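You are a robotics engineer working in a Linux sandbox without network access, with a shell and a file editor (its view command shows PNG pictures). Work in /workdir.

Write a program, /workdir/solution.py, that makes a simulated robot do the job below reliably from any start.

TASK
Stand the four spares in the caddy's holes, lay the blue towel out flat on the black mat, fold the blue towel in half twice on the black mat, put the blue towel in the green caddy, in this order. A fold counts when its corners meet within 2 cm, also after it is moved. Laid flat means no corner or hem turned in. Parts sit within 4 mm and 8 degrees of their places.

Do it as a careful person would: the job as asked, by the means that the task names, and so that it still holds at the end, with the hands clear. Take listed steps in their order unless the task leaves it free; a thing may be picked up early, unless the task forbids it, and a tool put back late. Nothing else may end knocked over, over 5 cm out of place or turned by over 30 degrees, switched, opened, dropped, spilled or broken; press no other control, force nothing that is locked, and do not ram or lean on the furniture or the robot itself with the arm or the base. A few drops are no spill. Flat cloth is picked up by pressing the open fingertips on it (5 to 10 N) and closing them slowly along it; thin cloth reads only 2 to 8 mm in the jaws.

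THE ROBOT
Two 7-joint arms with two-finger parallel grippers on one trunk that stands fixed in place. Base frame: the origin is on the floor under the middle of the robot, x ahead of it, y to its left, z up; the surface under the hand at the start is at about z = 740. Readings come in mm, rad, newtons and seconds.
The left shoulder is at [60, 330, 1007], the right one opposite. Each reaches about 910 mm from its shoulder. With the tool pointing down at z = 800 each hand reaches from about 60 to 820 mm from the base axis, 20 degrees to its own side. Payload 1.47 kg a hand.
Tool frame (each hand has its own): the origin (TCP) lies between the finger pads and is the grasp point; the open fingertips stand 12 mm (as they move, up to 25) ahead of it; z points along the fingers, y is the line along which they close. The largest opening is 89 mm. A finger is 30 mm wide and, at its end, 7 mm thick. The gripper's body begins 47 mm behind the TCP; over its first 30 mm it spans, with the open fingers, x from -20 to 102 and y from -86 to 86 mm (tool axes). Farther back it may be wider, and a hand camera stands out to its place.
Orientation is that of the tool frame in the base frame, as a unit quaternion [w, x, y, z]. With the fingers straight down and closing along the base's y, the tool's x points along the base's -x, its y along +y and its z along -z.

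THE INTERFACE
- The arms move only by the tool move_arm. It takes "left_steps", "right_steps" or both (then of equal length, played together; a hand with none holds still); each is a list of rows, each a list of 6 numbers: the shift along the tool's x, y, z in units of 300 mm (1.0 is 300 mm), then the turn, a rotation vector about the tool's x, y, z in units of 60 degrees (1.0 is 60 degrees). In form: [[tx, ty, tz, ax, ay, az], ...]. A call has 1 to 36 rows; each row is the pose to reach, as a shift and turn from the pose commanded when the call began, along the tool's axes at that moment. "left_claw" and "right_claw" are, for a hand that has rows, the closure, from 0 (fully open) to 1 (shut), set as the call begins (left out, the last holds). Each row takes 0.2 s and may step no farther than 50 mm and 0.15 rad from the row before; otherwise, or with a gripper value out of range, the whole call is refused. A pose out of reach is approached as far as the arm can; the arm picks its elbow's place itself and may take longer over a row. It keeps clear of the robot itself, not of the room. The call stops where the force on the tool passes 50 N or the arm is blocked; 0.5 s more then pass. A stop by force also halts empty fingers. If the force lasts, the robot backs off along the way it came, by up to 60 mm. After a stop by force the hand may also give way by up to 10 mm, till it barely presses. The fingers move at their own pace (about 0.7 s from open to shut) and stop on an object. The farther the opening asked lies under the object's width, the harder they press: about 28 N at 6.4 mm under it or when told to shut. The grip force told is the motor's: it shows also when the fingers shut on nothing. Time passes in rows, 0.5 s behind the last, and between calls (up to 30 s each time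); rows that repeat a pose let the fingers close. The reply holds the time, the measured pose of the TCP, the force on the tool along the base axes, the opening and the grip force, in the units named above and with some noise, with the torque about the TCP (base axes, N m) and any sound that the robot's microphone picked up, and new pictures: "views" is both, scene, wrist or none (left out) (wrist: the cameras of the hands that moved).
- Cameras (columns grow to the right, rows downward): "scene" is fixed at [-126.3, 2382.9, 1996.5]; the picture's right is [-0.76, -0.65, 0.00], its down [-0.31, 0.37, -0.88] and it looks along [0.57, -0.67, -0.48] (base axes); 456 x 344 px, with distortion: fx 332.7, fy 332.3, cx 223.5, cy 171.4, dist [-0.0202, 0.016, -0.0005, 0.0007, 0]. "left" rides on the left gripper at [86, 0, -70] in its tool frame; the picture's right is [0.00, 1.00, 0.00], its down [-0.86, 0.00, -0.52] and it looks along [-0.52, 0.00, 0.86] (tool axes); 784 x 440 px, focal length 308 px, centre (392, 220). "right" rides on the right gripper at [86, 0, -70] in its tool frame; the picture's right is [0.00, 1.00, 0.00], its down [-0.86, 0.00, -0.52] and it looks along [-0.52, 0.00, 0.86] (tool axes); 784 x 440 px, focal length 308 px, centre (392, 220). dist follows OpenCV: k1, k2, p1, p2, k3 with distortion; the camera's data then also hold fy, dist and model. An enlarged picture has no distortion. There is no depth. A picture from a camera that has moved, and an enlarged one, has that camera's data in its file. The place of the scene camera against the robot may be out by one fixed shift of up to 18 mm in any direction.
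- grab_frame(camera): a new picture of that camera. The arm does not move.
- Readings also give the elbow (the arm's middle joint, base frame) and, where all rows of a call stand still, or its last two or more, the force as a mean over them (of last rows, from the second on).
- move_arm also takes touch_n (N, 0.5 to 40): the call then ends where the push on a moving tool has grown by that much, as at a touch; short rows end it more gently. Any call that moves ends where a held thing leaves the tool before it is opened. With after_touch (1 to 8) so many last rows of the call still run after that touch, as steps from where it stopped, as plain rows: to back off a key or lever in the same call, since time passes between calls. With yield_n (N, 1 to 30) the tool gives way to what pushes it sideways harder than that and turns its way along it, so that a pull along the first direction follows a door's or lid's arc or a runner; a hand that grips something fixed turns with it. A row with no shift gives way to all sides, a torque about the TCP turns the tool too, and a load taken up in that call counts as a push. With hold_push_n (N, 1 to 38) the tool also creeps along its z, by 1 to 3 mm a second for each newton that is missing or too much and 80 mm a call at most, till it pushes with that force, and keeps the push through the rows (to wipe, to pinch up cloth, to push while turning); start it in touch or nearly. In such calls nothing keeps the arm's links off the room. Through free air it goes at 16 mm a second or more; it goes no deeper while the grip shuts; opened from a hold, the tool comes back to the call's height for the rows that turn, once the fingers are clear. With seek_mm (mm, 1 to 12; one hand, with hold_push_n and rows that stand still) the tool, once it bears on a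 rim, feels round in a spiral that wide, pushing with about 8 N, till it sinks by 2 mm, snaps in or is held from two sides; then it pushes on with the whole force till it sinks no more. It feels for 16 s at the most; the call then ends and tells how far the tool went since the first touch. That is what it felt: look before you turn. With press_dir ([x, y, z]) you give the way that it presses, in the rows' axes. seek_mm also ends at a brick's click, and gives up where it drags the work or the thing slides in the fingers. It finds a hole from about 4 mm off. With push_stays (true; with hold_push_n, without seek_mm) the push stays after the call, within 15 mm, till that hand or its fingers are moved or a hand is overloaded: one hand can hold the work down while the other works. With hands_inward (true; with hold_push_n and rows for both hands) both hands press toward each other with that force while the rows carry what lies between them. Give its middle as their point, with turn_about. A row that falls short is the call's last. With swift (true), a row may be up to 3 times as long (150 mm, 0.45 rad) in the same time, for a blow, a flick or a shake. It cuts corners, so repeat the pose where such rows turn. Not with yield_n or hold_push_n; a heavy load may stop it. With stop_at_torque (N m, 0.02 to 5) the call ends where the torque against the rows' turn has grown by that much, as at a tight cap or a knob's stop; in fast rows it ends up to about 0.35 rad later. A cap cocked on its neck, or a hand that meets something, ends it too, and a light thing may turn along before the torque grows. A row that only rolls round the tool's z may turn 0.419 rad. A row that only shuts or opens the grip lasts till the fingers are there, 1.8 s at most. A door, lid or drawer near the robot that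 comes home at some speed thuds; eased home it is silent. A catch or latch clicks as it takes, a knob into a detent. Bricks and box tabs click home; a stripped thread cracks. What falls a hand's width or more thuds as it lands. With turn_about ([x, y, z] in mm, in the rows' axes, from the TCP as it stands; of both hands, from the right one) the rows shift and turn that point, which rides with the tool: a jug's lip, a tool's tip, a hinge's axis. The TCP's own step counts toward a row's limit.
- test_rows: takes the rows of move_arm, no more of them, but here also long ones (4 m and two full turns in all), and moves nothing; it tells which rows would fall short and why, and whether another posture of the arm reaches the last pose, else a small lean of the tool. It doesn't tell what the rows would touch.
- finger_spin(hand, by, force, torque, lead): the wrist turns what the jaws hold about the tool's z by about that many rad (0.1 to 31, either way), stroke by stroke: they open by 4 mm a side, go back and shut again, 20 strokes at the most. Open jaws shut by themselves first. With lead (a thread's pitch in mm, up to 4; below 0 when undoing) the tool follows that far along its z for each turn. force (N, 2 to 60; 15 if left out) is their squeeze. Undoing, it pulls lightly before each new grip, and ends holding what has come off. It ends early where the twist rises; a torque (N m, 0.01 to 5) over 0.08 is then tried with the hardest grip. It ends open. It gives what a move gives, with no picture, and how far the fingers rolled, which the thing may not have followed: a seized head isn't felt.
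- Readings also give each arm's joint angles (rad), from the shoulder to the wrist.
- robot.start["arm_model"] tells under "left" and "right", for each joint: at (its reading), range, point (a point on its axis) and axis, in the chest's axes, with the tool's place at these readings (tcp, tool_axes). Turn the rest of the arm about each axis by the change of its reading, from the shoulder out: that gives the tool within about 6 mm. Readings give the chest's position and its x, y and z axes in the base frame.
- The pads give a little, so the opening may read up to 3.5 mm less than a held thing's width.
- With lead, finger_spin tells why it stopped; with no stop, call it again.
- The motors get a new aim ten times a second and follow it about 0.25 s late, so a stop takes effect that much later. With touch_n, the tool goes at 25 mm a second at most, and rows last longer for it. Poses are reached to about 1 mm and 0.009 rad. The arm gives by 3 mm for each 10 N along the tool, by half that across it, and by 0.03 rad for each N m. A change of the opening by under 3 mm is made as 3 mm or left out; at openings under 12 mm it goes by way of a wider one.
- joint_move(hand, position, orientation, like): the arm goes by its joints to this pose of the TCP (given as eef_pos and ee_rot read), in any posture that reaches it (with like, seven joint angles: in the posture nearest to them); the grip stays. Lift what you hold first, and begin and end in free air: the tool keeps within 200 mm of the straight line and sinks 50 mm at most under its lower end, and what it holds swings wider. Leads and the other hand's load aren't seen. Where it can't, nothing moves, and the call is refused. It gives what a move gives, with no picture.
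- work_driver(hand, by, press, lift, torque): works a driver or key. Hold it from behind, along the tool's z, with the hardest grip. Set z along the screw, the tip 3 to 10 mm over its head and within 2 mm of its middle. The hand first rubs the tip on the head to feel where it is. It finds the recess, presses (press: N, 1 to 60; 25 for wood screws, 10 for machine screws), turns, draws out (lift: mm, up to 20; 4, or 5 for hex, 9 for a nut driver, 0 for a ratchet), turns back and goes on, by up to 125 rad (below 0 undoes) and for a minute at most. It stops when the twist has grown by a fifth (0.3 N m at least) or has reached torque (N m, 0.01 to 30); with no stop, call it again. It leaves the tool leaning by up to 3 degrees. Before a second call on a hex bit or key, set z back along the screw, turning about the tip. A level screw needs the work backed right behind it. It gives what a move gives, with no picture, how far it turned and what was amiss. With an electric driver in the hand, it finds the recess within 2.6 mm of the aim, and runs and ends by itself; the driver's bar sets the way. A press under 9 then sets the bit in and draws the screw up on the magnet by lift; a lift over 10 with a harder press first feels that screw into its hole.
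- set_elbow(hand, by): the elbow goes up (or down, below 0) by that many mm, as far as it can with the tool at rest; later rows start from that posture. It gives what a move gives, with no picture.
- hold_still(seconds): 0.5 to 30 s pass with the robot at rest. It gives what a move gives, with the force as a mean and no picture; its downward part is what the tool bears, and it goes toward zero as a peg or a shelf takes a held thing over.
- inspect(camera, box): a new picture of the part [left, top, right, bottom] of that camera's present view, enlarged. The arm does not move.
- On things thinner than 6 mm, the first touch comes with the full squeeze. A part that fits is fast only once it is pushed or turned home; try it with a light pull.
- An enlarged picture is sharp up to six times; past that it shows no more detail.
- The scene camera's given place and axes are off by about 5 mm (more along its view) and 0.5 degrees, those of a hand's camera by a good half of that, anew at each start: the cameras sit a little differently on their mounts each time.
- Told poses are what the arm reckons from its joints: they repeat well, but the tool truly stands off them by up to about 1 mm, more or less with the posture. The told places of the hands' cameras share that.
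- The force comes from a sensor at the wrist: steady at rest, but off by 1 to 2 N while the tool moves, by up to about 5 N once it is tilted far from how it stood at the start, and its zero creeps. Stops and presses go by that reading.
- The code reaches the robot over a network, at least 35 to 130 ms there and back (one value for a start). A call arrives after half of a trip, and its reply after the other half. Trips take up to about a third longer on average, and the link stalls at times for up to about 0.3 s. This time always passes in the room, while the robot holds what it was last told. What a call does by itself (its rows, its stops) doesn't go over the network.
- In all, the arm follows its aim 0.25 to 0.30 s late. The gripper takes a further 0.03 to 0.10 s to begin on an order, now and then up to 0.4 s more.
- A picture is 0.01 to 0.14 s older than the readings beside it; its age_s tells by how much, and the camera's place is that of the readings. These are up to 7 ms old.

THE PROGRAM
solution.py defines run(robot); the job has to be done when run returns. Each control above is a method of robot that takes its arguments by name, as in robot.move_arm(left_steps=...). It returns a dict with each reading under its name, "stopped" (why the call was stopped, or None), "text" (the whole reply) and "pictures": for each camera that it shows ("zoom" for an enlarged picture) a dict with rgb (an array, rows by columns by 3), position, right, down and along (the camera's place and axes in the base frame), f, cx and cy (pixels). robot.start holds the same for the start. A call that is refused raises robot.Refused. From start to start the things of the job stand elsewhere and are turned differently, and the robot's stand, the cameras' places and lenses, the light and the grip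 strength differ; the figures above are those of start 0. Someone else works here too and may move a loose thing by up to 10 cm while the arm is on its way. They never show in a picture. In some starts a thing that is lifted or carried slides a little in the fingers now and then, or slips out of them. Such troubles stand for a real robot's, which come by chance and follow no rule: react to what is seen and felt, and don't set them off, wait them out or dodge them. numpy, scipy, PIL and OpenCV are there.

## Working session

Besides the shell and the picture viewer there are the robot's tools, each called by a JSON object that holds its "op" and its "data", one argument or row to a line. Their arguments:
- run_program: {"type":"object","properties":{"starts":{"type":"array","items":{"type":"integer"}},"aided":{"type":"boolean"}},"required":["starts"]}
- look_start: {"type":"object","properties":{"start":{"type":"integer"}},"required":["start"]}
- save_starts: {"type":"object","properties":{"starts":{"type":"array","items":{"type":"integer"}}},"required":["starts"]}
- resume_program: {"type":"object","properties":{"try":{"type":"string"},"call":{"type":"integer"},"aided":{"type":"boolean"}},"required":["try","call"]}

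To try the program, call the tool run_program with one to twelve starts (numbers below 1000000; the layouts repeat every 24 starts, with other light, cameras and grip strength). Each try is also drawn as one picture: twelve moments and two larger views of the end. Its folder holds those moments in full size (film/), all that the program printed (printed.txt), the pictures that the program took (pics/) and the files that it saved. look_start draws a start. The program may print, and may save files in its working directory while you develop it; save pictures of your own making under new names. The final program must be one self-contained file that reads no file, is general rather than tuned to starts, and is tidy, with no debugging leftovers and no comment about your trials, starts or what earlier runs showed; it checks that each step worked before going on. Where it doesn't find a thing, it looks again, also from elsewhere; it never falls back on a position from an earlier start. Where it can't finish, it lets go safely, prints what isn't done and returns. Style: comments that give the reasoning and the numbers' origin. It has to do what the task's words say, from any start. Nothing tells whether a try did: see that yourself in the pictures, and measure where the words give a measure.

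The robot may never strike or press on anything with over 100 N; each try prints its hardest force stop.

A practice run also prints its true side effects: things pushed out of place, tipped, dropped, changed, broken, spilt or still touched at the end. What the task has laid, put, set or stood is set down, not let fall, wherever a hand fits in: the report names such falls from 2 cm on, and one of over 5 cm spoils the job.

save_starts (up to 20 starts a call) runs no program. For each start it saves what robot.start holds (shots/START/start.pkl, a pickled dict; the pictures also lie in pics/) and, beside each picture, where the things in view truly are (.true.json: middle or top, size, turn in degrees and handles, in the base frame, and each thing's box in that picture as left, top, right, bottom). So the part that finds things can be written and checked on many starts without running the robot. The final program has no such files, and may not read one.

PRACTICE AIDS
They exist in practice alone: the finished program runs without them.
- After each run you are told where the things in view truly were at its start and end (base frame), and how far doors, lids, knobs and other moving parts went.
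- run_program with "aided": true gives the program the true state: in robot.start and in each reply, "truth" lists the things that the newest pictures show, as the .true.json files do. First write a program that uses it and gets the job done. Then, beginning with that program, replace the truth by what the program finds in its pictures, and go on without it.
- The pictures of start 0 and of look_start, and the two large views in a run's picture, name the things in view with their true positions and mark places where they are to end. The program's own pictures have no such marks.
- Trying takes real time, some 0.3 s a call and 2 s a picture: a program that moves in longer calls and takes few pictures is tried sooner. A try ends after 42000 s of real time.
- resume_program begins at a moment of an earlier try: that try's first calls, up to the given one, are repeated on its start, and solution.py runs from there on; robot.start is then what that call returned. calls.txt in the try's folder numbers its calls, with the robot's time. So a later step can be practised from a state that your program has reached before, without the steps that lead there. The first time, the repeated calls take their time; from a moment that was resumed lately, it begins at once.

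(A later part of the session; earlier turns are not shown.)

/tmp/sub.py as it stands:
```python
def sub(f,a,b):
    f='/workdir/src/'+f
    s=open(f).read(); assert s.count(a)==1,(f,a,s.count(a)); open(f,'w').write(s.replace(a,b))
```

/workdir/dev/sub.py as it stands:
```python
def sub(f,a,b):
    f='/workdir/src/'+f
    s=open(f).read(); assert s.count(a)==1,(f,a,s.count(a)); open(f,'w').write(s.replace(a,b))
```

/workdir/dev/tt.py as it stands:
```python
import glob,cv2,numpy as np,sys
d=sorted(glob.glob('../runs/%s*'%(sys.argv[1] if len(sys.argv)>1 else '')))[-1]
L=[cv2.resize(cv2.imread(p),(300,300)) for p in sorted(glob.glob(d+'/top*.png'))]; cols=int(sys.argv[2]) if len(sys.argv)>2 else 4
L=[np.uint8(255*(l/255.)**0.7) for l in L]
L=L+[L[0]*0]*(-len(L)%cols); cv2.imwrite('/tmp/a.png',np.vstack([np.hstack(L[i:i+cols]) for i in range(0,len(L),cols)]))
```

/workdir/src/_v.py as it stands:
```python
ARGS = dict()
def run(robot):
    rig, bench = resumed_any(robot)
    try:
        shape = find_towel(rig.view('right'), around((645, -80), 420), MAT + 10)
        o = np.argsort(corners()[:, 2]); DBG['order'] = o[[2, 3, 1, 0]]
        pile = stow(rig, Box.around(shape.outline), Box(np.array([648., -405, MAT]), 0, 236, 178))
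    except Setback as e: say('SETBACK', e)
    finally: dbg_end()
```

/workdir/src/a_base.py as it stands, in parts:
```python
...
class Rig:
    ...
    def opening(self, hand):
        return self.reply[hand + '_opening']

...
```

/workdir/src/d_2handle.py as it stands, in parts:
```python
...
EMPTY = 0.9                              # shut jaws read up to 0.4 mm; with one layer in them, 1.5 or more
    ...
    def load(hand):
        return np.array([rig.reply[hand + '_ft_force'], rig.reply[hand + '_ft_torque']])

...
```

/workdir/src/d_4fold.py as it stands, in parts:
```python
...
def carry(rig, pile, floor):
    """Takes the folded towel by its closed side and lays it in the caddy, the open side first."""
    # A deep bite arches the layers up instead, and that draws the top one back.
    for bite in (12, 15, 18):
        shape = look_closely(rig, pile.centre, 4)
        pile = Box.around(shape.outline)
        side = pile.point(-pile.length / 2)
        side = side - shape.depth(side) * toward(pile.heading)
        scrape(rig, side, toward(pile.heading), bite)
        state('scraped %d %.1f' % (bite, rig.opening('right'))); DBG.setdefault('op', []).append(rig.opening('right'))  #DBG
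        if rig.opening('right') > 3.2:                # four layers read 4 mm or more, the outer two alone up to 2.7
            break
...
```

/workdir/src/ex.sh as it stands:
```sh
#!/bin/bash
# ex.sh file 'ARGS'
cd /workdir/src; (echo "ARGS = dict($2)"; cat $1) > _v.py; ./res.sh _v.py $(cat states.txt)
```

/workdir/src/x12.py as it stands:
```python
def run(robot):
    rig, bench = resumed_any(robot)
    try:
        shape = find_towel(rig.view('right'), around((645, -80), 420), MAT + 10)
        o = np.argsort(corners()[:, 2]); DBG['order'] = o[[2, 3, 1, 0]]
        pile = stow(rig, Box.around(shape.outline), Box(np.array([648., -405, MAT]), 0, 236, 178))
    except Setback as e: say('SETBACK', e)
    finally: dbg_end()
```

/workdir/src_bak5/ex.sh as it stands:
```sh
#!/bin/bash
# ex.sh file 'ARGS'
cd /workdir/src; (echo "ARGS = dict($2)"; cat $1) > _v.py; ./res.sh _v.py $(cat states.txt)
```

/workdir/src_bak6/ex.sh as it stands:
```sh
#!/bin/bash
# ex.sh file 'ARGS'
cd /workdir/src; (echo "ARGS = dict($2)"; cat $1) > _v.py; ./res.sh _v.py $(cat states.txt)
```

```bash
cd /workdir/runs/132_start102; grep -n "" notes.txt | sed -n '/ST flat/,/could not be gripped/p' | cut -c1-210 | head -60; python3 - <<'E'
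import pickle
L=pickle.load(open('log.pkl','rb'))
print([(i+1,l[0]) for i,l in enumerate(L)])
E
```

```text
124:590 #315 ST flat N [1, 354, -2] F [-1, 348, 3] [[523, 92, 744], [522, -262, 746], [773, 91, 757], [774, -257, 754]]
125:601 #322 level 42 r0.8 l-1.0 r-0.7 l0.7 r0.1 l-0.1 -1.0 1.3 [763.8 -67.4 769.9] [537.2 -69.1 771.8]
126:608 #324 pinch [2.2, 3.0]
127:608 #324 TOWEL pinched [[773, 73, 760], [525, 75, 744], [526, -246, 745], [777, -237, 755]] 769
128:615 #327 TOWEL trailing [[699, 48, 750], [462, 31, 748], [446, 58, 730], [694, 65, 744]] 898
129:624 #332 POSTURE right [503.3 -86.  938.7] [0.55, -0.08, 0.0, 2.38, -0.66, 0.45, 1.1] [0.4, -0.08, 0.15, 2.38, -0.64, 0.45, 1.08] [83.0, -310.9, 1302.8]
130:626 #334 TOWEL  [[702, -28, 763], [463, -23, 729], [450, 4, 721], [697, 9, 744]] 763
131:626 #334 box Box(centre=array([582.5, -88.2, 743. ]), heading=-0.32314300537109375, length=251.37814331054688, width=195.5384521484375)
132:626 #334 GAP fold1 41.9 37.3 [[124, -18, 23], [-115, -13, -10], [-128, 13, -18], [119, 18, 4]]
133:631 #339 ST tips far [[704.9, -35.6, 749.8], [697.7, 9.5, 745.2]] N [13, -27, 8] F [5, -37, 19] [[463, -23, 729], [450, 4, 721], [702, -28, 763], [697, 9, 744]]
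134:631 #339 blunt 1.7
135:637 #344 ST hems [-22.8, 7.1] N [13, -27, 8] F [5, -37, 19] [[463, -23, 729], [450, 4, 721], [702, -28, 763], [697, 9, 744]]
136:644 #347 ST pressed [-4.2 28.9] N [12, -27, 9] F [5, -37, 18] [[463, -23, 729], [451, 4, 720], [702, -28, 762], [697, 9, 744]]
137:648 #349 ST slid N [3, -1, 12] F [2, -7, 16] [[462, 4, 725], [459, 5, 713], [699, 2, 760], [697, 9, 744]]
138:653 #354 ST tips far [[701.8, -1.0, 755.5], [698.1, 9.4, 745.7]] N [3, -1, 12] F [2, -7, 16] [[462, 4, 725], [459, 5, 713], [699, 2, 760], [697, 9, 744]]
139:653 #354 blunt 2.8
140:660 #357 ST pressed [-1.3 12.4] N [3, -1, 12] F [2, -2, 10] [[462, 4, 725], [459, 5, 713], [699, 7, 754], [697, 9, 744]]
141:663 #359 ST slid N [3, -1, 11] F [-6, 0, 19] [[462, 4, 724], [459, 5, 713], [694, 10, 763], [700, 10, 744]]
142:667 #364 ST tips far [[697.3, 6.5, 755.5], [700.3, 9.7, 745.2]] N [3, -1, 11] F [-6, 0, 19] [[462, 4, 724], [459, 5, 713], [694, 10, 763], [700, 10, 744]]
143:667 #364 blunt 3.5
144:674 #369 ST hems [5.8, 7.8] N [3, -1, 11] F [-6, 0, 19] [[462, 4, 724], [459, 5, 713], [694, 10, 763], [700, 10, 744]]
145:679 #373 TOWEL  [[694, 10, 763], [462, 4, 724], [459, 5, 713], [700, 10, 744]] 763
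146:679 #373 box Box(centre=array([582.2, -78.6, 743. ]), heading=1.8107242584228516, length=246.19439697265625, width=180.9178924560547)
147:679 #373 GAP fold1 19.9 6.0 [[115, 2, 27], [-116, -3, -12], [-119, -2, -23], [121, 2, 8]]
148:679 #373 ends {'left': array([673.9,  -6. , 742. ]), 'right': array([ 678.5, -148.9,  742. ])} {'left': array([462.9,  -7.2, 742. ]), 'right': array([ 467.5, -150.2,  742. ])} Box(centre=array([582.2, -78.6
149:692 #378 scooped 7 None
150:696 #381 held [2.2, 2.2] ([(array([439.7,   0.8, 753. ]), [0.8, 0.9, 0.1, 2.4, 0.6, -1.3, 1.8]), (array([ 443.9, -156. ,  753.6]), [0.7, 0.9, -0.1, 2.7, 0.4, -1.5, 1.9])], []) [264.0, -162.2, 1143.8]
151:696 #381 TOWEL  [[692, 12, 762], [444, 0, 751], [445, 2, 750], [698, 11, 744]] 762
152:702 #382 TOWEL landed [[692, 18, 754], [675, 0, 775], [674, 2, 776], [698, 11, 744]] 776
153:710 #388 TOWEL  [[693, 17, 755], [699, 3, 757], [698, 5, 759], [698, 11, 744]] 768
154:710 #388 box Box(centre=array([640.8, -79.8, 743. ]), heading=1.4612300395965576, length=126.63247680664062, width=189.12710571289062)
155:710 #388 GAP fold2 16.2 15.2 [[-4, 8, 1], [2, -6, 3], [1, -4, 5], [1, 2, -9]]
156:710 #388 shadows 31.9
157:716 #393 ST tips pile [[696.0, 7.3, 761.7], [698.9, 10.3, 744.1], [699.7, 0.8, 753.0]] N [1, -2, -2] F [-5, 6, 11] [[699, 3, 757], [698, 5, 759], [693, 17, 755], [698, 11, 744]]
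158:716 #393 blunt 8.4
159:727 #398 ST ironed N [1, -8, -5] F [-5, 8, 6] [[703, 7, 754], [702, 15, 759], [694, 19, 750], [699, 11, 744]]
160:731 #403 ST tips pile [[703.1, 16.2, 762.4], [701.8, 14.1, 750.8], [694.5, 18.8, 750.6]] N [1, -8, -5] F [-5, 8, 6] [[703, 7, 754], [702, 15, 759], [694, 19, 750], [699, 11, 744]]
161:731 #403 blunt 6.3
162:738 #406 ST pressed [ -5.4 -12.8] N [3, -8, -4] F [-5, 8, 1] [[704, 9, 749], [701, 17, 753], [694, 19, 745], [699, 11, 744]]
163:741 #408 ST slid N [1, -5, -3] F [-5, 7, 6] [[700, 7, 754], [699, 12, 757], [694, 18, 750], [699, 11, 744]]
164:745 #413 ST tips pile [[698.5, 11.0, 755.4], [700.6, 10.7, 745.6], [694.2, 17.7, 749.7]] N [1, -5, -3] F [-5, 7, 6] [[700, 7, 754], [699, 12, 757], [694, 18, 750], [699, 11, 744]]
165:745 #413 blunt 5.3
166:745 #413 GAP pile(13) 13.2 12.5 [[-4, 6, -1], [2, -5, 2], [1, 0, 5], [1, -1, -7]]
167:750 #415 floor Box(centre=array([ 646.3, -403.7,  743. ]), heading=0.11218476295471191, length=237.38162231445312, width=187.75291442871094)
168:755 #419 TOWEL  [[694, 18, 750], [700, 7, 754], [699, 12, 757], [699, 11, 744]] 768
169:755 #419 box Box(centre=array([643. , -76.5, 743. ]), heading=3.578810930252075, length=126.30304718017578, width=187.23875427246094)
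170:755 #419 GAP fold2 13.2 12.5 [[-4, 6, -1], [2, -5, 2], [1, 0, 5], [1, -1, -7]]
171:772 #432 ST scraped 12 1.9 N [2, -6, -3] F [-5, 7, 6] [[700, 7, 754], [698, 13, 757], [694, 18, 750], [699, 11, 744]]
172:779 #439 TOWEL  [[692, 17, 751], [698, 6, 755], [695, 12, 757], [698, 11, 744]] 768
173:779 #439 box Box(centre=array([638.5, -78.6, 743. ]), heading=3.2882633209228516, length=130.8918914794922, width=183.93069458007812)
174:779 #439 GAP fold2 13.4 12.5 [[-3, 5, 0], [2, -5, 3], [0, 0, 5], [2, 0, -7]]
175:796 #452 ST scraped 15 1.9 N [3, -6, -2] F [-6, 6, 6] [[698, 6, 755], [695, 12, 757], [692, 17, 750], [698, 11, 744]]
176:803 #459 TOWEL  [[689, 17, 751], [695, 5, 755], [692, 11, 757], [695, 10, 744]] 767
177:803 #459 box Box(centre=array([634.6, -78.3, 743. ]), heading=2.3592703342437744, length=131.5412139892578, width=183.63267517089844)
178:803 #459 GAP fold2 14.0 13.4 [[-3, 6, 0], [2, -5, 3], [0, 0, 5], [2, 0, -7]]
179:825 #472 ST scraped 18 1.9 N [4, -6, -2] F [-6, 7, 6] [[696, 6, 755], [692, 12, 757], [689, 17, 750], [695, 10, 744]]
180:828 #475 SETBACK the folded towel could not be gripped
216:1024 #569 ST flat N [-11, 356, -8] F [-22, 332, 22] [[503, 88, 744], [514, -268, 752], [742, 83, 766], [764, -249, 744]]
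217:1037 #577 level 42 r0.2 l1.0 r0.2 l-1.2 r-0.0 l-0.7 r0.1 l0.2 -0.2 -0.2 [744.5 -68.4 770.6] [522.7 -74.9 771.6]
218:1044 #579 pinch [2.2, 1.9]
[(1, 'survey'), (2, 'survey'), (3, 'survey'), (4, 'survey'), (5, 'towel'), (6, 'towel'), (7, 'towel'), (8, 'towel'), (9, 'towel'), (10, 'towel'), (11, 'towel'), (12, 'towel'), (13, 'towel'), (14, 'towel'), (15, 'towel'), (16, 'towel'), (17, 'close'), (18, 'far 85'), (19, 'far 24'), (20, 'near 85'), (21, 'near 24'), (22, 'far 85'), (23, 'far 24'), (24, 'far 85'), (25, 'far 24'), (26, 'near 85'), (27, 'near 24'), (28, 'close'), (29, 'close'), (30, 'pile 85'), (31, 'pile 24'), (32, 'pile 85'), (33, 'pile 24'), (34, 'pile 85'), (35, 'pile 24'), (36, 'close'), (37, 'close'), (38, 'close'), (39, 'towel'), (40, 'towel'), (41, 'towel'), (42, 'towel'), (43, 'towel'), (44, 'close'), (45, 'far 85'), (46, 'far 24'), (47, 'far 85'), (48, 'far 24')]
```

```bash
cd /workdir/runs/132_start102; python3 - <<'E'
import cv2,numpy as np
L=[]
for n in (28,29,36,37,38):
    a=cv2.imread('top%03d.png'%n); a=a[40:340,242:542]; a=np.uint8(255*(a/255.)**0.8)
    L.append(cv2.resize(a,(600,600),interpolation=cv2.INTER_CUBIC))
L.append(L[0]*0)
cv2.imwrite('/tmp/a.png',np.vstack([np.hstack(L[:3]),np.hstack(L[3:])]))
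E
sed -n '420,436p' calls.txt | cut -c1-300
```

```text
420 757.2 s joint_move
421 758.8 s move_arm
422 761.0 s move_arm
423 762.0 s move_arm
424 763.0 s move_arm
425 764.2 s move_arm
426 765.2 s move_arm
427 766.6 s move_arm
428 767.6 s move_arm
429 769.0 s move_arm
430 770.0 s move_arm
431 771.2 s move_arm
432 772.1 s move_arm
433 772.9 s move_arm
434 773.9 s move_arm
435 775.3 s move_arm
436 776.1 s joint_move
```

View /tmp/a.png

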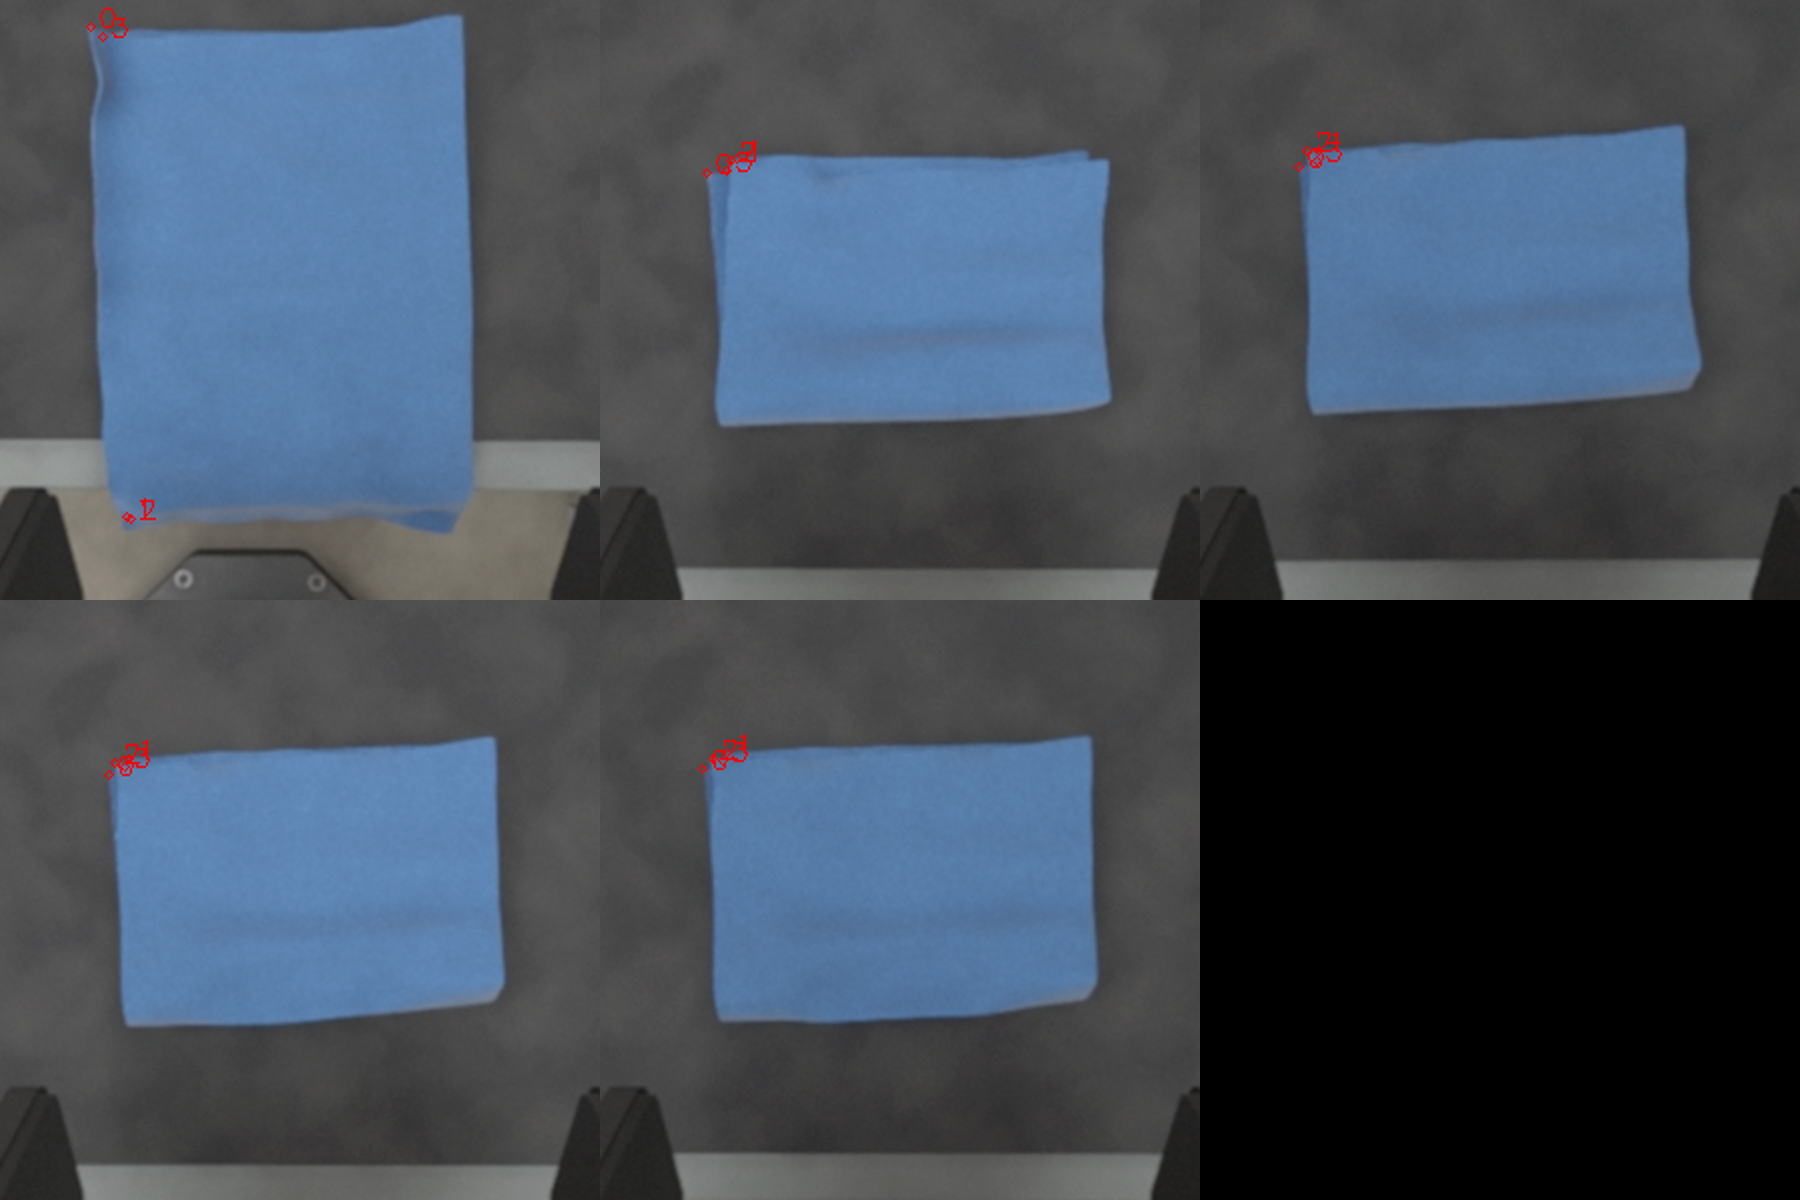

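```bash
cd /workdir/runs; for d in 123_* 132_*; do awk -v d=$d '/ area /{a=$0} / ears /{a=a" EARS"} /ST flat/{print d, a}' $d/notes.txt | sed 's/real.*EARS/EARS/; s/real.*//' ; done; cat ../src/res.sh; cat ../src/states.txt; grep -h SETUP 132_start102/notes.txt | head -2
```

```text
123_start84 583 #334 area 101.8 97.0 [(91, 2), (98, 6), (90, 3), (89, 2)] 
123_start84 1210 #677 area 100.5 96.0 [(98, 4), (89, 6), (88, 6), (89, 2)] 
123_start85 448 #253 area 105.2 100.0 [(90, 4), (90, 4), (88, 2), (95, 0)] 
123_start85 848 #463 area 104.8 98.0 [(91, 4), (92, 1), (88, 5), (87, 4)] 
123_start86 656 #372 area 104.3 99.0 [(84, 7), (85, 6), (91, 4), (85, 2)] 
123_start88 643 #362 area 106.3 100.0 [(88, 6), (86, 5), (90, 2), (89, 1)] 
123_start88 1821 #970 area 106.0 100.0 [(87, 4), (92, 1), (95, 1), (87, 3)] 
123_start90 367 #220 area 104.7 99.0 [(94, 2), (100, 12), (87, 4), (89, 1)] EARS
123_start90 1327 #724 area 105.6 100.0 [(93, 7), (85, 6), (88, 3), (89, 0)] 
123_start91 450 #261 area 105.0 100.0 [(89, 3), (94, 3), (88, 4), (102, 1)] 
123_start91 866 #496 area 104.8 100.0 [(86, 5), (93, 2), (90, 4), (92, 0)] 
123_start92 503 #289 area 105.8 100.0 [(90, 4), (90, 4), (88, 5), (92, 0)] 
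123_start92 1169 #646 area 104.9 98.0 [(90, 4), (86, 6), (92, 2), (102, 2)] 
123_start94 442 #251 area 104.6 98.0 [(87, 4), (86, 6), (92, 3), (86, 1)] 
123_start94 912 #518 area 104.6 99.0 [(91, 3), (91, 2), (87, 6), (89, 0)] 
123_start95 593 #316 area 105.1 99.0 [(94, 0), (86, 3), (91, 4), (87, 2)] 
123_start95 1021 #549 area 104.5 99.0 [(86, 3), (94, 1), (91, 3), (88, 3)] 
132_start100 576 #313 area 105.1 98.0 [(85, 3), (88, 3), (88, 5), (89, 4)] 
132_start101 419 #238 area 103.5 99.0 [(85, 4), (87, 3), (88, 4), (85, 2)] 
132_start101 867 #474 area 104.3 99.0 [(88, 1), (90, 2), (91, 4), (89, 3)] 
132_start102 590 #315 area 105.9 100.0 [(94, 1), (93, 5), (88, 3), (83, 4)] 
132_start102 1002 #559 area 99.3 94.0 [(111, 0), (89, 2), (90, 2), (88, 5)] EARS
132_start103 447 #256 area 103.9 98.0 [(92, 7), (91, 1), (89, 4), (84, 2)] 
132_start105 341 #197 area 103.2 99.0 [(82, 6), (89, 5), (89, 4), (88, 0)] 
132_start105 747 #415 area 105.7 100.0 [(88, 3), (85, 5), (87, 4), (89, 0)] 
132_start107 485 #289 area 104.3 99.0 [(92, 2), (93, 0), (88, 5), (96, 1)] 
132_start96 515 #292 area 106.2 99.0 [(86, 6), (86, 6), (94, 2), (92, 1)] 
132_start97 716 #389 area 106.3 99.0 [(86, 7), (87, 6), (89, 4), (86, 0)] 
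132_start99 348 #204 area 105.4 100.0 [(93, 1), (90, 5), (91, 2), (90, 1)] 
#!/bin/bash
# res.sh entry.py RUN:CALL ... : dev build for resuming (carries the calibrations over)
cd /workdir/src; python3 - "$@" <<'P'
import sys,re
S={}
for a in sys.argv[2:]:
    r,c=a.split(':')[:2]
    try: setup=eval(re.search(r'SETUP (.*)',open(f'../runs/{r}/notes.txt').read()).group(1))
    except FileNotFoundError: setup=eval(open(f'setups_{r[:3]}.txt').read())[r]
    t=[l.split() for l in open(f'../runs/{r}/calls.txt')]; t=[float(l[1]) for l in t if l and l[0]==c][0]
    S[t]=(a,setup)
open('_entry.py','w').write('SETUPS = %r\n'%S+open(sys.argv[1]).read())
P
./mk.sh _entry.py
124_start1010:317 124_start1011:498 124_start1000:431 124_start1009:360 124_start1006:407 124_start1002:370
12 #7 SETUP {'mat': [[689.0, -86.0, 743.0], 0.0, 366.0, 388.0], 'shift': {'left': [-0.02, -3.13, 2.86], 'right': [-3.22, -1.92, 1.45]}, 'gains': {'left': [1.0169999599456787, 1.0169999599456787, 0.9670000076293945], 'right': [0.9879999756813049, 1.0240000486373901, 0.9879999756813049]}}
```

```bash
cd /workdir/src; echo "132_start102:418 132_start96:391" > states.txt; sed -n '388,394p' ../runs/132_start96/calls.txt;  sed -n '414,420p' ../runs/132_start102/calls.txt; ./ex.sh x11.py "bite=12, steps=[(16.5,4,0),(11,6,0),(5.5,9,0),(0,12,0)], tilt0=3, gap=10, see=1"; cat ../dev/u0.py
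```

```text
388 671.4 s grab_frame
389 672.2 s joint_move
390 674.3 s joint_move
391 675.8 s move_arm
392 675.9 s grab_frame
393 677.9 s joint_move
394 679.5 s move_arm
414 750.4 s move_arm
415 750.5 s grab_frame
416 751.4 s joint_move
417 753.5 s joint_move
418 755.1 s move_arm
419 755.2 s grab_frame
420 757.2 s joint_move
from un import *
import sys,pickle,functools
src=''.join(l for f in ('a_base','b_find','c_spares','d_1see','d_2handle','d_3spread','d_4fold') for l in open('/workdir/src/%s.py'%f) if not l.rstrip().endswith('#DBG')); exec(src)
def pic(path):
    c=json.load(open(path[:-4]+'.json')); c['rgb']=cv2.imread(path)[:,:,::-1]; return c
@functools.lru_cache(None)
def setup(d):
    f='/tmp/setup_%s.pkl'%os.path.basename(d)
    if os.path.exists(f): return pickle.load(open(f,'rb'))
    r=Rig.__new__(Rig); r.shift={h:np.zeros(3) for h in HANDS}; g={}
    mat=Box(np.array([690,-85,MAT]),0,370,390)
    for h in HANDS:
        v=View(pic(sorted(glob.glob(d+'/pics/00[1-9]_%s.png'%h))[0])); r.calibrate(h,[View(pic(d+'/pics/000_%s.png'%h)),v]); g[h]=white_balance(v,mat)
    pickle.dump((r.shift,g),open(f,'wb')); return r.shift,g
def load(p):
    s,g=setup(p[3].split('/pics')[0]); return View(pic(p[3]),s['right'],g['right'])
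def frame_of(a,b,layers):
    e,f=np.array(a[4]['position']),np.array(b[4]['position']); w=-np.array(a[4]['right']); h=heading_of(w)-90
    return Box(at_height(e-85*toward(h),MAT+2*layers),h-45,0,0)
class Crop:
    def __init__(s,v,centre,half,px,z=748,gain=1):
        s.v,s.c,s.half,s.px,s.z=v,np.array(centre[:2]),half,px,z
        g=np.linspace(half,-half,px); P=np.stack([centre[0]+g[:,None]+0*g,centre[1]+g[None]+0*g[:,None],np.full((px,px),z)],-1)
        u=np.float32(v.pixels(P))-.5; s.im=cv2.remap(np.uint8(v.rgb.clip(0,255))[:,:,::-1].copy(),u[...,0],u[...,1],cv2.INTER_CUBIC)
        if gain!=1:
            m=s.im[...,0].astype(int)>s.im[...,2]*1.3; med=np.median(s.im[m],0) if m.any() else 0
            s.im=np.uint8(((s.im-med)*gain+[190,130,80]).clip(0,255))
    def q(s,p):
        p=s.v.on_level(s.v.pixels(p),s.z); return tuple(int(k) for k in ((s.half-(p[:2]-s.c))*s.px/2/s.half)[::-1])
    def mark(s,p,col=(0,255,255),r=3): cv2.circle(s.im,s.q(p),r,col,1); return s
    def label(s,t,row=0): cv2.putText(s.im,t,(3,12+13*row),0,0.42,(0,255,255),1); return s
def tiles(L,cols,out='/tmp/a.png'):
    L=[getattr(l,'im',l) for l in L]; z=[l for l in L if l is not None][0]*0; L=[z if l is None else l for l in L]
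    L=L+[z]*(-len(L)%cols); cv2.imwrite(out,np.vstack([np.hstack(L[i:i+cols]) for i in range(0,len(L),cols)]))
def folds(pat):
    for d in sorted(glob.glob('/workdir/runs/%s*'%pat)):
        try: A=attempts(d)
        except ValueError: continue
        for a in A: yield d,a,''.join(p[1] for p in a)
```

{"op": "resume_program", "data": {
  "try": "132_start102",
  "call": 418,
  "aided": true
}}

```text
start 102: the program ran to its end; ended at 778 s after 23 calls; force stops 0; side effects: shop towel is still touched; picture: runs/133_start102/film.png
truly, at the start (base frame, mm): grease pot middle [555.0, -72.0, 770.0], turned -118.0 degrees; oil phial middle [700.0, -113.0, 785.0], turned -92.0 degrees; plug carton middle [671.0, -229.0, 780.0], turned -71.0 degrees; tube spanner middle [614.0, -135.0, 778.0], turned -111.0 degrees; blue towel middle [727.0, 218.0, 759.0], its own corners [[699.0, 221.0, 741.0], [672.0, 152.0, 765.0], [665.0, 182.0, 772.0], [830.0, 277.0, 741.0]], 23% lying open; black mat top [690.0, -85.0, 743.0], turned -90.0 degrees; green caddy top [648.0, -405.0, 744.0], turned -90.0 degrees; green caddy middle [675.0, -405.0, 757.0], turned -90.0 degrees
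truly, at the end (base frame, mm): grease pot middle [795.0, -340.0, 771.0], turned -128.0 degrees; oil phial middle [795.0, -390.0, 786.0], turned -101.0 degrees; plug carton middle [795.0, -434.0, 781.0], turned -89.0 degrees; tube spanner middle [795.0, -474.0, 779.0], turned -141.0 degrees; blue towel middle [645.0, -73.0, 749.0], its own corners [[694.0, 18.0, 750.0], [701.0, 7.0, 754.0], [699.0, 12.0, 757.0], [699.0, 11.0, 744.0]], 24% lying open; black mat top [690.0, -85.0, 743.0], turned -90.0 degrees; green caddy top [648.0, -405.0, 744.0], turned -90.0 degrees; green caddy middle [675.0, -405.0, 757.0], turned -90.0 degrees
755 side [580.3 -80.4 743. ] [[0, 0, 0], [-5, 7, 6], [1, -4, 10], [0, 1, 13]]
767 down o 21.5 pin 14.2 5.4 out -7.2 4.1 F 0.1 3.0 w 0.8  [[0, 0], [0, 0]]
769 shut o 16.3 pin 17.3 2.8 out 1.1 1.6 F 0.7 9.8 w 0.8  [[0, 0], [0, 0]]
771 shut o 8.5 pin 15.9 2.9 out 7.4 2.0 F 0.9 10.1 w 0.2  [[0, 0], [0, 0]]
774 shut o 3.0 pin 12.3 2.2 out 9.3 1.8 F -5.1 10.0 w 0.8  [[0, 0], [0, 1]]
777 shut o 2.2 pin 13.5 2.0 out 11.4 1.6 F -6.7 10.9 w 0.7  [[0, 0], [0, 1]]
778 up o 1.9 pin 14.0 10.8 out 12.1 10.4 F -0.0 -0.2 w 3.7  [[0, 0], [0, 0]]
778 REL [[0, 0, 0], [0, 0, 0], [1, 0, 0], [0, 0, 0]] gap 13.6
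778 real 2181.3
```

```bash
cd /workdir/dev; python3 tt.py 133
```

```text
(no output)
```

View /tmp/a.png

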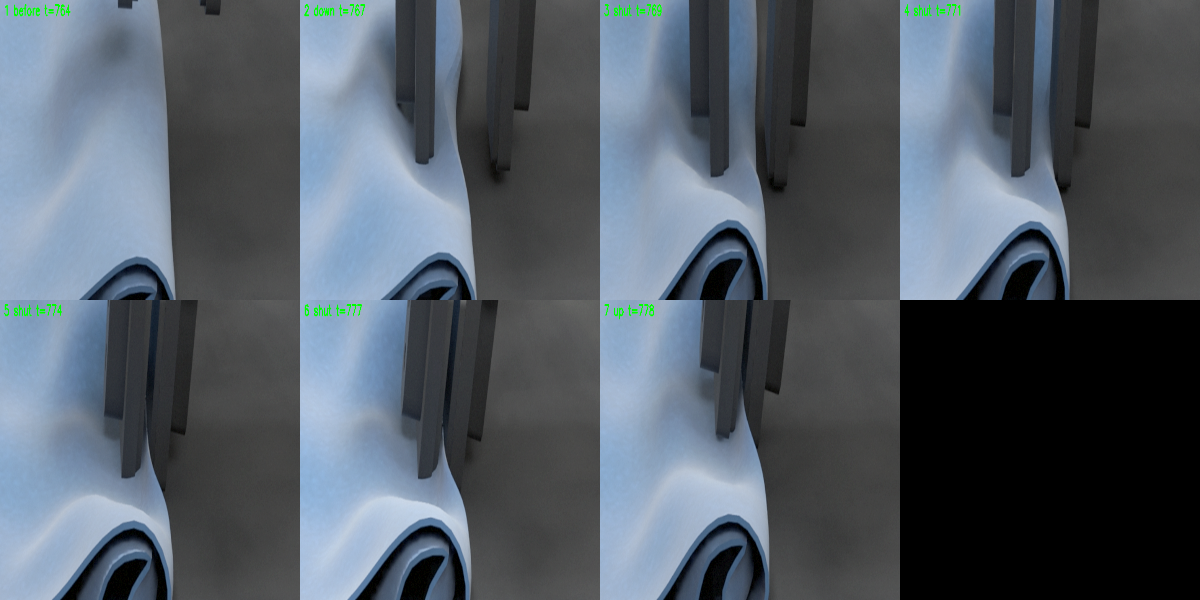

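```bash
cd /workdir/src; sed -i 's/if rig.opening(.right.) > 3.2:  /if rig.opening("right") > 1.2:  /' d_4fold.py; grep -n '> 1.2' d_4fold.py; ./ex.sh x12.py ""; sed -i "s/if rig.opening(\"right\") > 1.2:  /if rig.opening('right') > 3.2:  /" d_4fold.py; grep -n '> 3.2' d_4fold.py
```

```text
287:        if rig.opening("right") > 1.2:                # four layers read 4 mm or more, the outer two alone up to 2.7
287:        if rig.opening('right') > 3.2:                # four layers read 4 mm or more, the outer two alone up to 2.7
```

{"op": "resume_program", "data": {
  "try": "132_start102",
  "call": 418,
  "aided": true
}}

```text
start 102: the program ran to its end; ended at 794 s after 26 calls; force stops 0; side effects: none; picture: runs/134_start102/film.png
truly, at the start (base frame, mm): grease pot middle [555.0, -72.0, 770.0], turned -118.0 degrees; oil phial middle [700.0, -113.0, 785.0], turned -92.0 degrees; plug carton middle [671.0, -229.0, 780.0], turned -71.0 degrees; tube spanner middle [614.0, -135.0, 778.0], turned -111.0 degrees; blue towel middle [727.0, 218.0, 759.0], its own corners [[699.0, 221.0, 741.0], [672.0, 152.0, 765.0], [665.0, 182.0, 772.0], [830.0, 277.0, 741.0]], 23% lying open; black mat top [690.0, -85.0, 743.0], turned -90.0 degrees; green caddy top [648.0, -405.0, 744.0], turned -90.0 degrees; green caddy middle [675.0, -405.0, 757.0], turned -90.0 degrees
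truly, at the end (base frame, mm): grease pot middle [795.0, -340.0, 771.0], turned -128.0 degrees; oil phial middle [795.0, -390.0, 786.0], turned -101.0 degrees; plug carton middle [795.0, -434.0, 781.0], turned -89.0 degrees; tube spanner middle [795.0, -474.0, 779.0], turned -141.0 degrees; blue towel middle [651.0, -407.0, 749.0], its own corners [[567.0, -346.0, 750.0], [576.0, -340.0, 758.0], [566.0, -349.0, 753.0], [575.0, -343.0, 745.0]], 26% lying open; black mat top [690.0, -85.0, 743.0], turned -90.0 degrees; green caddy top [648.0, -405.0, 744.0], turned -90.0 degrees; green caddy middle [675.0, -405.0, 757.0], turned -90.0 degrees
793 real 193.6
```

```bash
cd /workdir/runs; grep -E "ST |GAP" 134_*/notes.txt | cut -c1-200; cd ../dev; python3 tt.py 134 2
```

```text
758 #5 GAP fold2 13.2 12.5 [[-4, 6, -1], [2, -5, 2], [1, 0, 5], [1, -1, -7]]
774 #18 ST scraped 12 1.9 N [2, -6, -3] F [-5, 7, 6] [[700, 7, 754], [698, 13, 757], [694, 18, 750], [699, 11, 744]]
779 #19 ST turned N [10, -2, -2] F [-11, 1, 3] [[549, 0, 754], [539, 2, 756], [539, 0, 747], [550, -1, 744]]
785 #20 ST on rim N [9, 5, -2] F [-9, -5, 4] [[566, -220, 754], [557, -225, 756], [557, -226, 748], [566, -221, 744]]
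788 #21 ST laid N [9, 10, 5] F [-8, -3, 5] [[576, -340, 759], [567, -350, 754], [567, -346, 750], [575, -343, 745]]
793 #26 GAP in 14.4 13.5 [[-4, -1, -1], [5, 4, 6], [-5, -4, 1], [4, 1, -6]]
```

```bash
cd /workdir/src; ./ex.sh x11.py "bite=21, steps=[(23,4,0),(15.5,6,0),(8,9,0),(0,12,0)], tilt0=3, gap=10, see=1"
```

```text
(no output)
```

{"op": "resume_program", "data": {
  "try": "132_start102",
  "call": 418,
  "aided": true
}}

```text
start 102: the program ran to its end; ended at 783 s after 23 calls; force stops 0; side effects: shop towel is still touched; picture: runs/135_start102/film.png
truly, at the start (base frame, mm): grease pot middle [555.0, -72.0, 770.0], turned -118.0 degrees; oil phial middle [700.0, -113.0, 785.0], turned -92.0 degrees; plug carton middle [671.0, -229.0, 780.0], turned -71.0 degrees; tube spanner middle [614.0, -135.0, 778.0], turned -111.0 degrees; blue towel middle [727.0, 218.0, 759.0], its own corners [[699.0, 221.0, 741.0], [672.0, 152.0, 765.0], [665.0, 182.0, 772.0], [830.0, 277.0, 741.0]], 23% lying open; black mat top [690.0, -85.0, 743.0], turned -90.0 degrees; green caddy top [648.0, -405.0, 744.0], turned -90.0 degrees; green caddy middle [675.0, -405.0, 757.0], turned -90.0 degrees
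truly, at the end (base frame, mm): grease pot middle [795.0, -340.0, 771.0], turned -128.0 degrees; oil phial middle [795.0, -390.0, 786.0], turned -101.0 degrees; blue towel middle [645.0, -73.0, 750.0], its own corners [[694.0, 17.0, 750.0], [702.0, 6.0, 754.0], [700.0, 12.0, 757.0], [699.0, 11.0, 744.0]], 23% lying open; black mat top [690.0, -85.0, 743.0], turned -90.0 degrees; green caddy middle [675.0, -405.0, 757.0], turned -90.0 degrees
755 side [580.3 -80.  743. ] [[0, 0, 0], [-5, 7, 6], [1, -4, 10], [0, 1, 13]]
767 down o 31.4 pin 24.3 2.4 out -7.0 0.3 F -1.3 7.9 w 0.8  [[0, 0], [0, 0]]
769 shut o 21.5 pin 25.3 1.8 out 3.8 0.3 F 0.7 9.8 w 0.9  [[0, 0], [-1, 0]]
772 shut o 14.1 pin 22.9 2.6 out 8.8 1.2 F -2.4 10.4 w 0.7  [[0, 0], [0, 1]]
774 shut o 9.2 pin 21.4 2.9 out 12.3 1.5 F -4.5 9.6 w 0.8  [[0, 0], [0, 0]]
781 shut o 8.1 pin 24.7 2.7 out 16.8 1.0 F -5.6 10.0 w 0.1  [[0, 0], [2, 2]]
783 up o 4.1 pin 23.7 11.6 out 19.7 10.8 F 0.2 0.0 w -0.3  [[0, 0], [1, 0]]
783 REL [[0, 0, 0], [0, -1, 0], [2, -1, 0], [1, 0, 0]] gap 14.2
783 real 137.3
```

```bash
cd /workdir/dev; python3 tt.py 135 4
```

```text
(no output)
```

View /tmp/a.png

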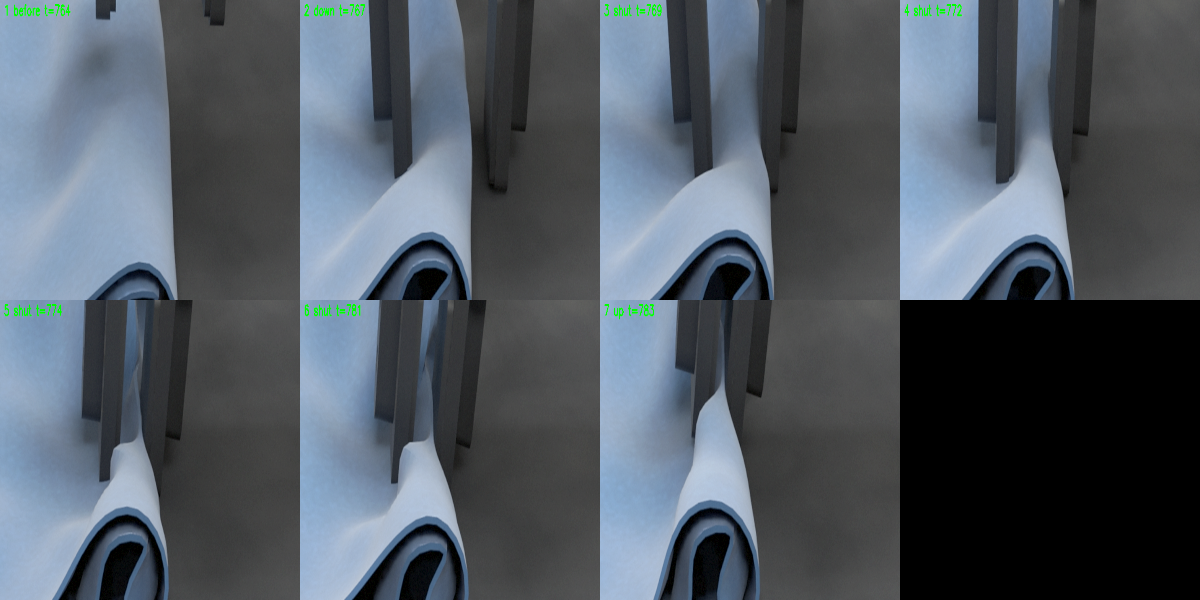

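```bash
cd /workdir/src && cat > /tmp/e.py <<'E'
exec(open('/workdir/dev/sub.py').read())
sub('d_4fold.py', '''    # A deep bite arches the layers up instead, and that draws the top one back.
    for bite in (12, 15, 18):''', '''    # Four layers read 4 mm or more. Where the inner fold lies farther in, a bite gets only the outer two,
    # up to 2.7 mm; the inner ones then slip by 10 mm on the way, so that will do only as a last resort.
    for bite, least in ((17, 3.2), (24, 3.2), (28, EMPTY)):''')
sub('d_4fold.py', '''        if rig.opening('right') > 3.2:                # four layers read 4 mm or more, the outer two alone up to 2.7''',
'''        if rig.opening('right') > least:''')
E
python3 /tmp/e.py; ./ex.sh x12.py ""
```

```text
(no output)
```

{"op": "resume_program", "data": {
  "try": "132_start102",
  "call": 418,
  "aided": true
}}

```text
start 102: the program ran to its end; ended at 852 s after 66 calls; force stops 0; side effects: none; picture: runs/136_start102/film.png
truly, at the start (base frame, mm): grease pot middle [555.0, -72.0, 770.0], turned -118.0 degrees; oil phial middle [700.0, -113.0, 785.0], turned -92.0 degrees; plug carton middle [671.0, -229.0, 780.0], turned -71.0 degrees; tube spanner middle [614.0, -135.0, 778.0], turned -111.0 degrees; blue towel middle [727.0, 218.0, 759.0], its own corners [[699.0, 221.0, 741.0], [672.0, 152.0, 765.0], [665.0, 182.0, 772.0], [830.0, 277.0, 741.0]], 23% lying open; black mat top [690.0, -85.0, 743.0], turned -90.0 degrees; green caddy top [648.0, -405.0, 744.0], turned -90.0 degrees; green caddy middle [675.0, -405.0, 757.0], turned -90.0 degrees
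truly, at the end (base frame, mm): grease pot middle [795.0, -340.0, 771.0], turned -128.0 degrees; oil phial middle [795.0, -390.0, 786.0], turned -101.0 degrees; plug carton middle [795.0, -434.0, 781.0], turned -89.0 degrees; tube spanner middle [795.0, -474.0, 779.0], turned -141.0 degrees; blue towel middle [655.0, -420.0, 750.0], its own corners [[575.0, -361.0, 751.0], [583.0, -351.0, 759.0], [559.0, -376.0, 746.0], [582.0, -355.0, 745.0]], 26% lying open; black mat top [690.0, -85.0, 743.0], turned -90.0 degrees; green caddy top [648.0, -405.0, 744.0], turned -90.0 degrees; green caddy middle [675.0, -405.0, 757.0], turned -90.0 degrees
852 real 440.6
```

```bash
cd /workdir/runs; grep -E "ST |GAP|box" 136_*/notes.txt | cut -c1-200; python3 - <<'E'
import cv2,numpy as np,glob,pickle
L=[]
for r in (98,104,106):
    d='132_start%d'%r; G=pickle.load(open(d+'/log.pkl','rb')); n0=len(L)
    for i,g in enumerate(G):
        if g[0]=='towel':
            a=cv2.imread(d+'/top%03d.png'%(i+1))[0:330,200:580]; a=cv2.resize(a,(228,198),interpolation=cv2.INTER_AREA); cv2.putText(a,'%d.%d'%(r,i+1),(3,190),0,0.45,(0,255,255)); L.append(a)
    L+=[L[0]*0]*(-len(L)%8)
cv2.imwrite('/tmp/a.png',np.vstack([np.hstack(L[i:i+8]) for i in range(0,len(L),8)]))
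E
```

```text
758 #5 box Box(centre=array([642.8, -76.4, 743. ]), heading=3.5253353118896484, length=126.80365753173828, width=186.68746948242188)
758 #5 GAP fold2 13.2 12.5 [[-4, 6, -1], [2, -5, 2], [1, 0, 5], [1, -1, -7]]
780 #18 ST scraped 17 1.9 N [12, -12, 6] F [-5, 7, 7] [[700, 7, 757], [688, 19, 751], [694, 18, 751], [699, 11, 744]]
787 #25 box Box(centre=array([641.8, -74.7, 743. ]), heading=4.647037982940674, length=132.60693359375, width=185.68919372558594)
787 #25 GAP fold2 25.7 25.0 [[0, 3, 0], [6, -7, 6], [-13, 7, 0], [5, -3, -6]]
809 #38 ST scraped 24 3.0 N [19, -16, 6] F [-4, 7, 6] [[701, 7, 756], [682, 23, 750], [695, 18, 750], [699, 11, 744]]
816 #45 box Box(centre=array([641.9, -74.3, 743. ]), heading=4.896347999572754, length=133.15635681152344, width=186.7567901611328)
816 #45 GAP fold2 24.1 23.3 [[0, 2, 0], [6, -7, 6], [-10, 8, 0], [5, -3, -6]]
832 #58 ST scraped 28 3.7 N [21, -16, 6] F [-4, 6, 6] [[700, 7, 756], [679, 23, 750], [693, 17, 750], [697, 11, 744]]
837 #59 ST turned N [34, 13, 13] F [-8, -2, 7] [[545, -12, 757], [511, -25, 744], [533, -13, 751], [541, -11, 744]]
843 #60 ST on rim N [22, 29, 11] F [-6, -6, 6] [[572, -232, 756], [550, -261, 745], [563, -239, 750], [569, -233, 744]]
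846 #61 ST laid N [25, 26, 13] F [-8, -7, 5] [[583, -352, 759], [558, -378, 746], [574, -362, 750], [582, -355, 745]]
852 #66 box Box(centre=array([ 651. , -418.5,  743. ]), heading=87.80530548095703, length=132.68360900878906, width=184.7616729736328)
852 #66 GAP in 37.0 34.7 [[0, 0, 0], [8, 9, 8], [-15, -15, -4], [7, 5, -5]]
```

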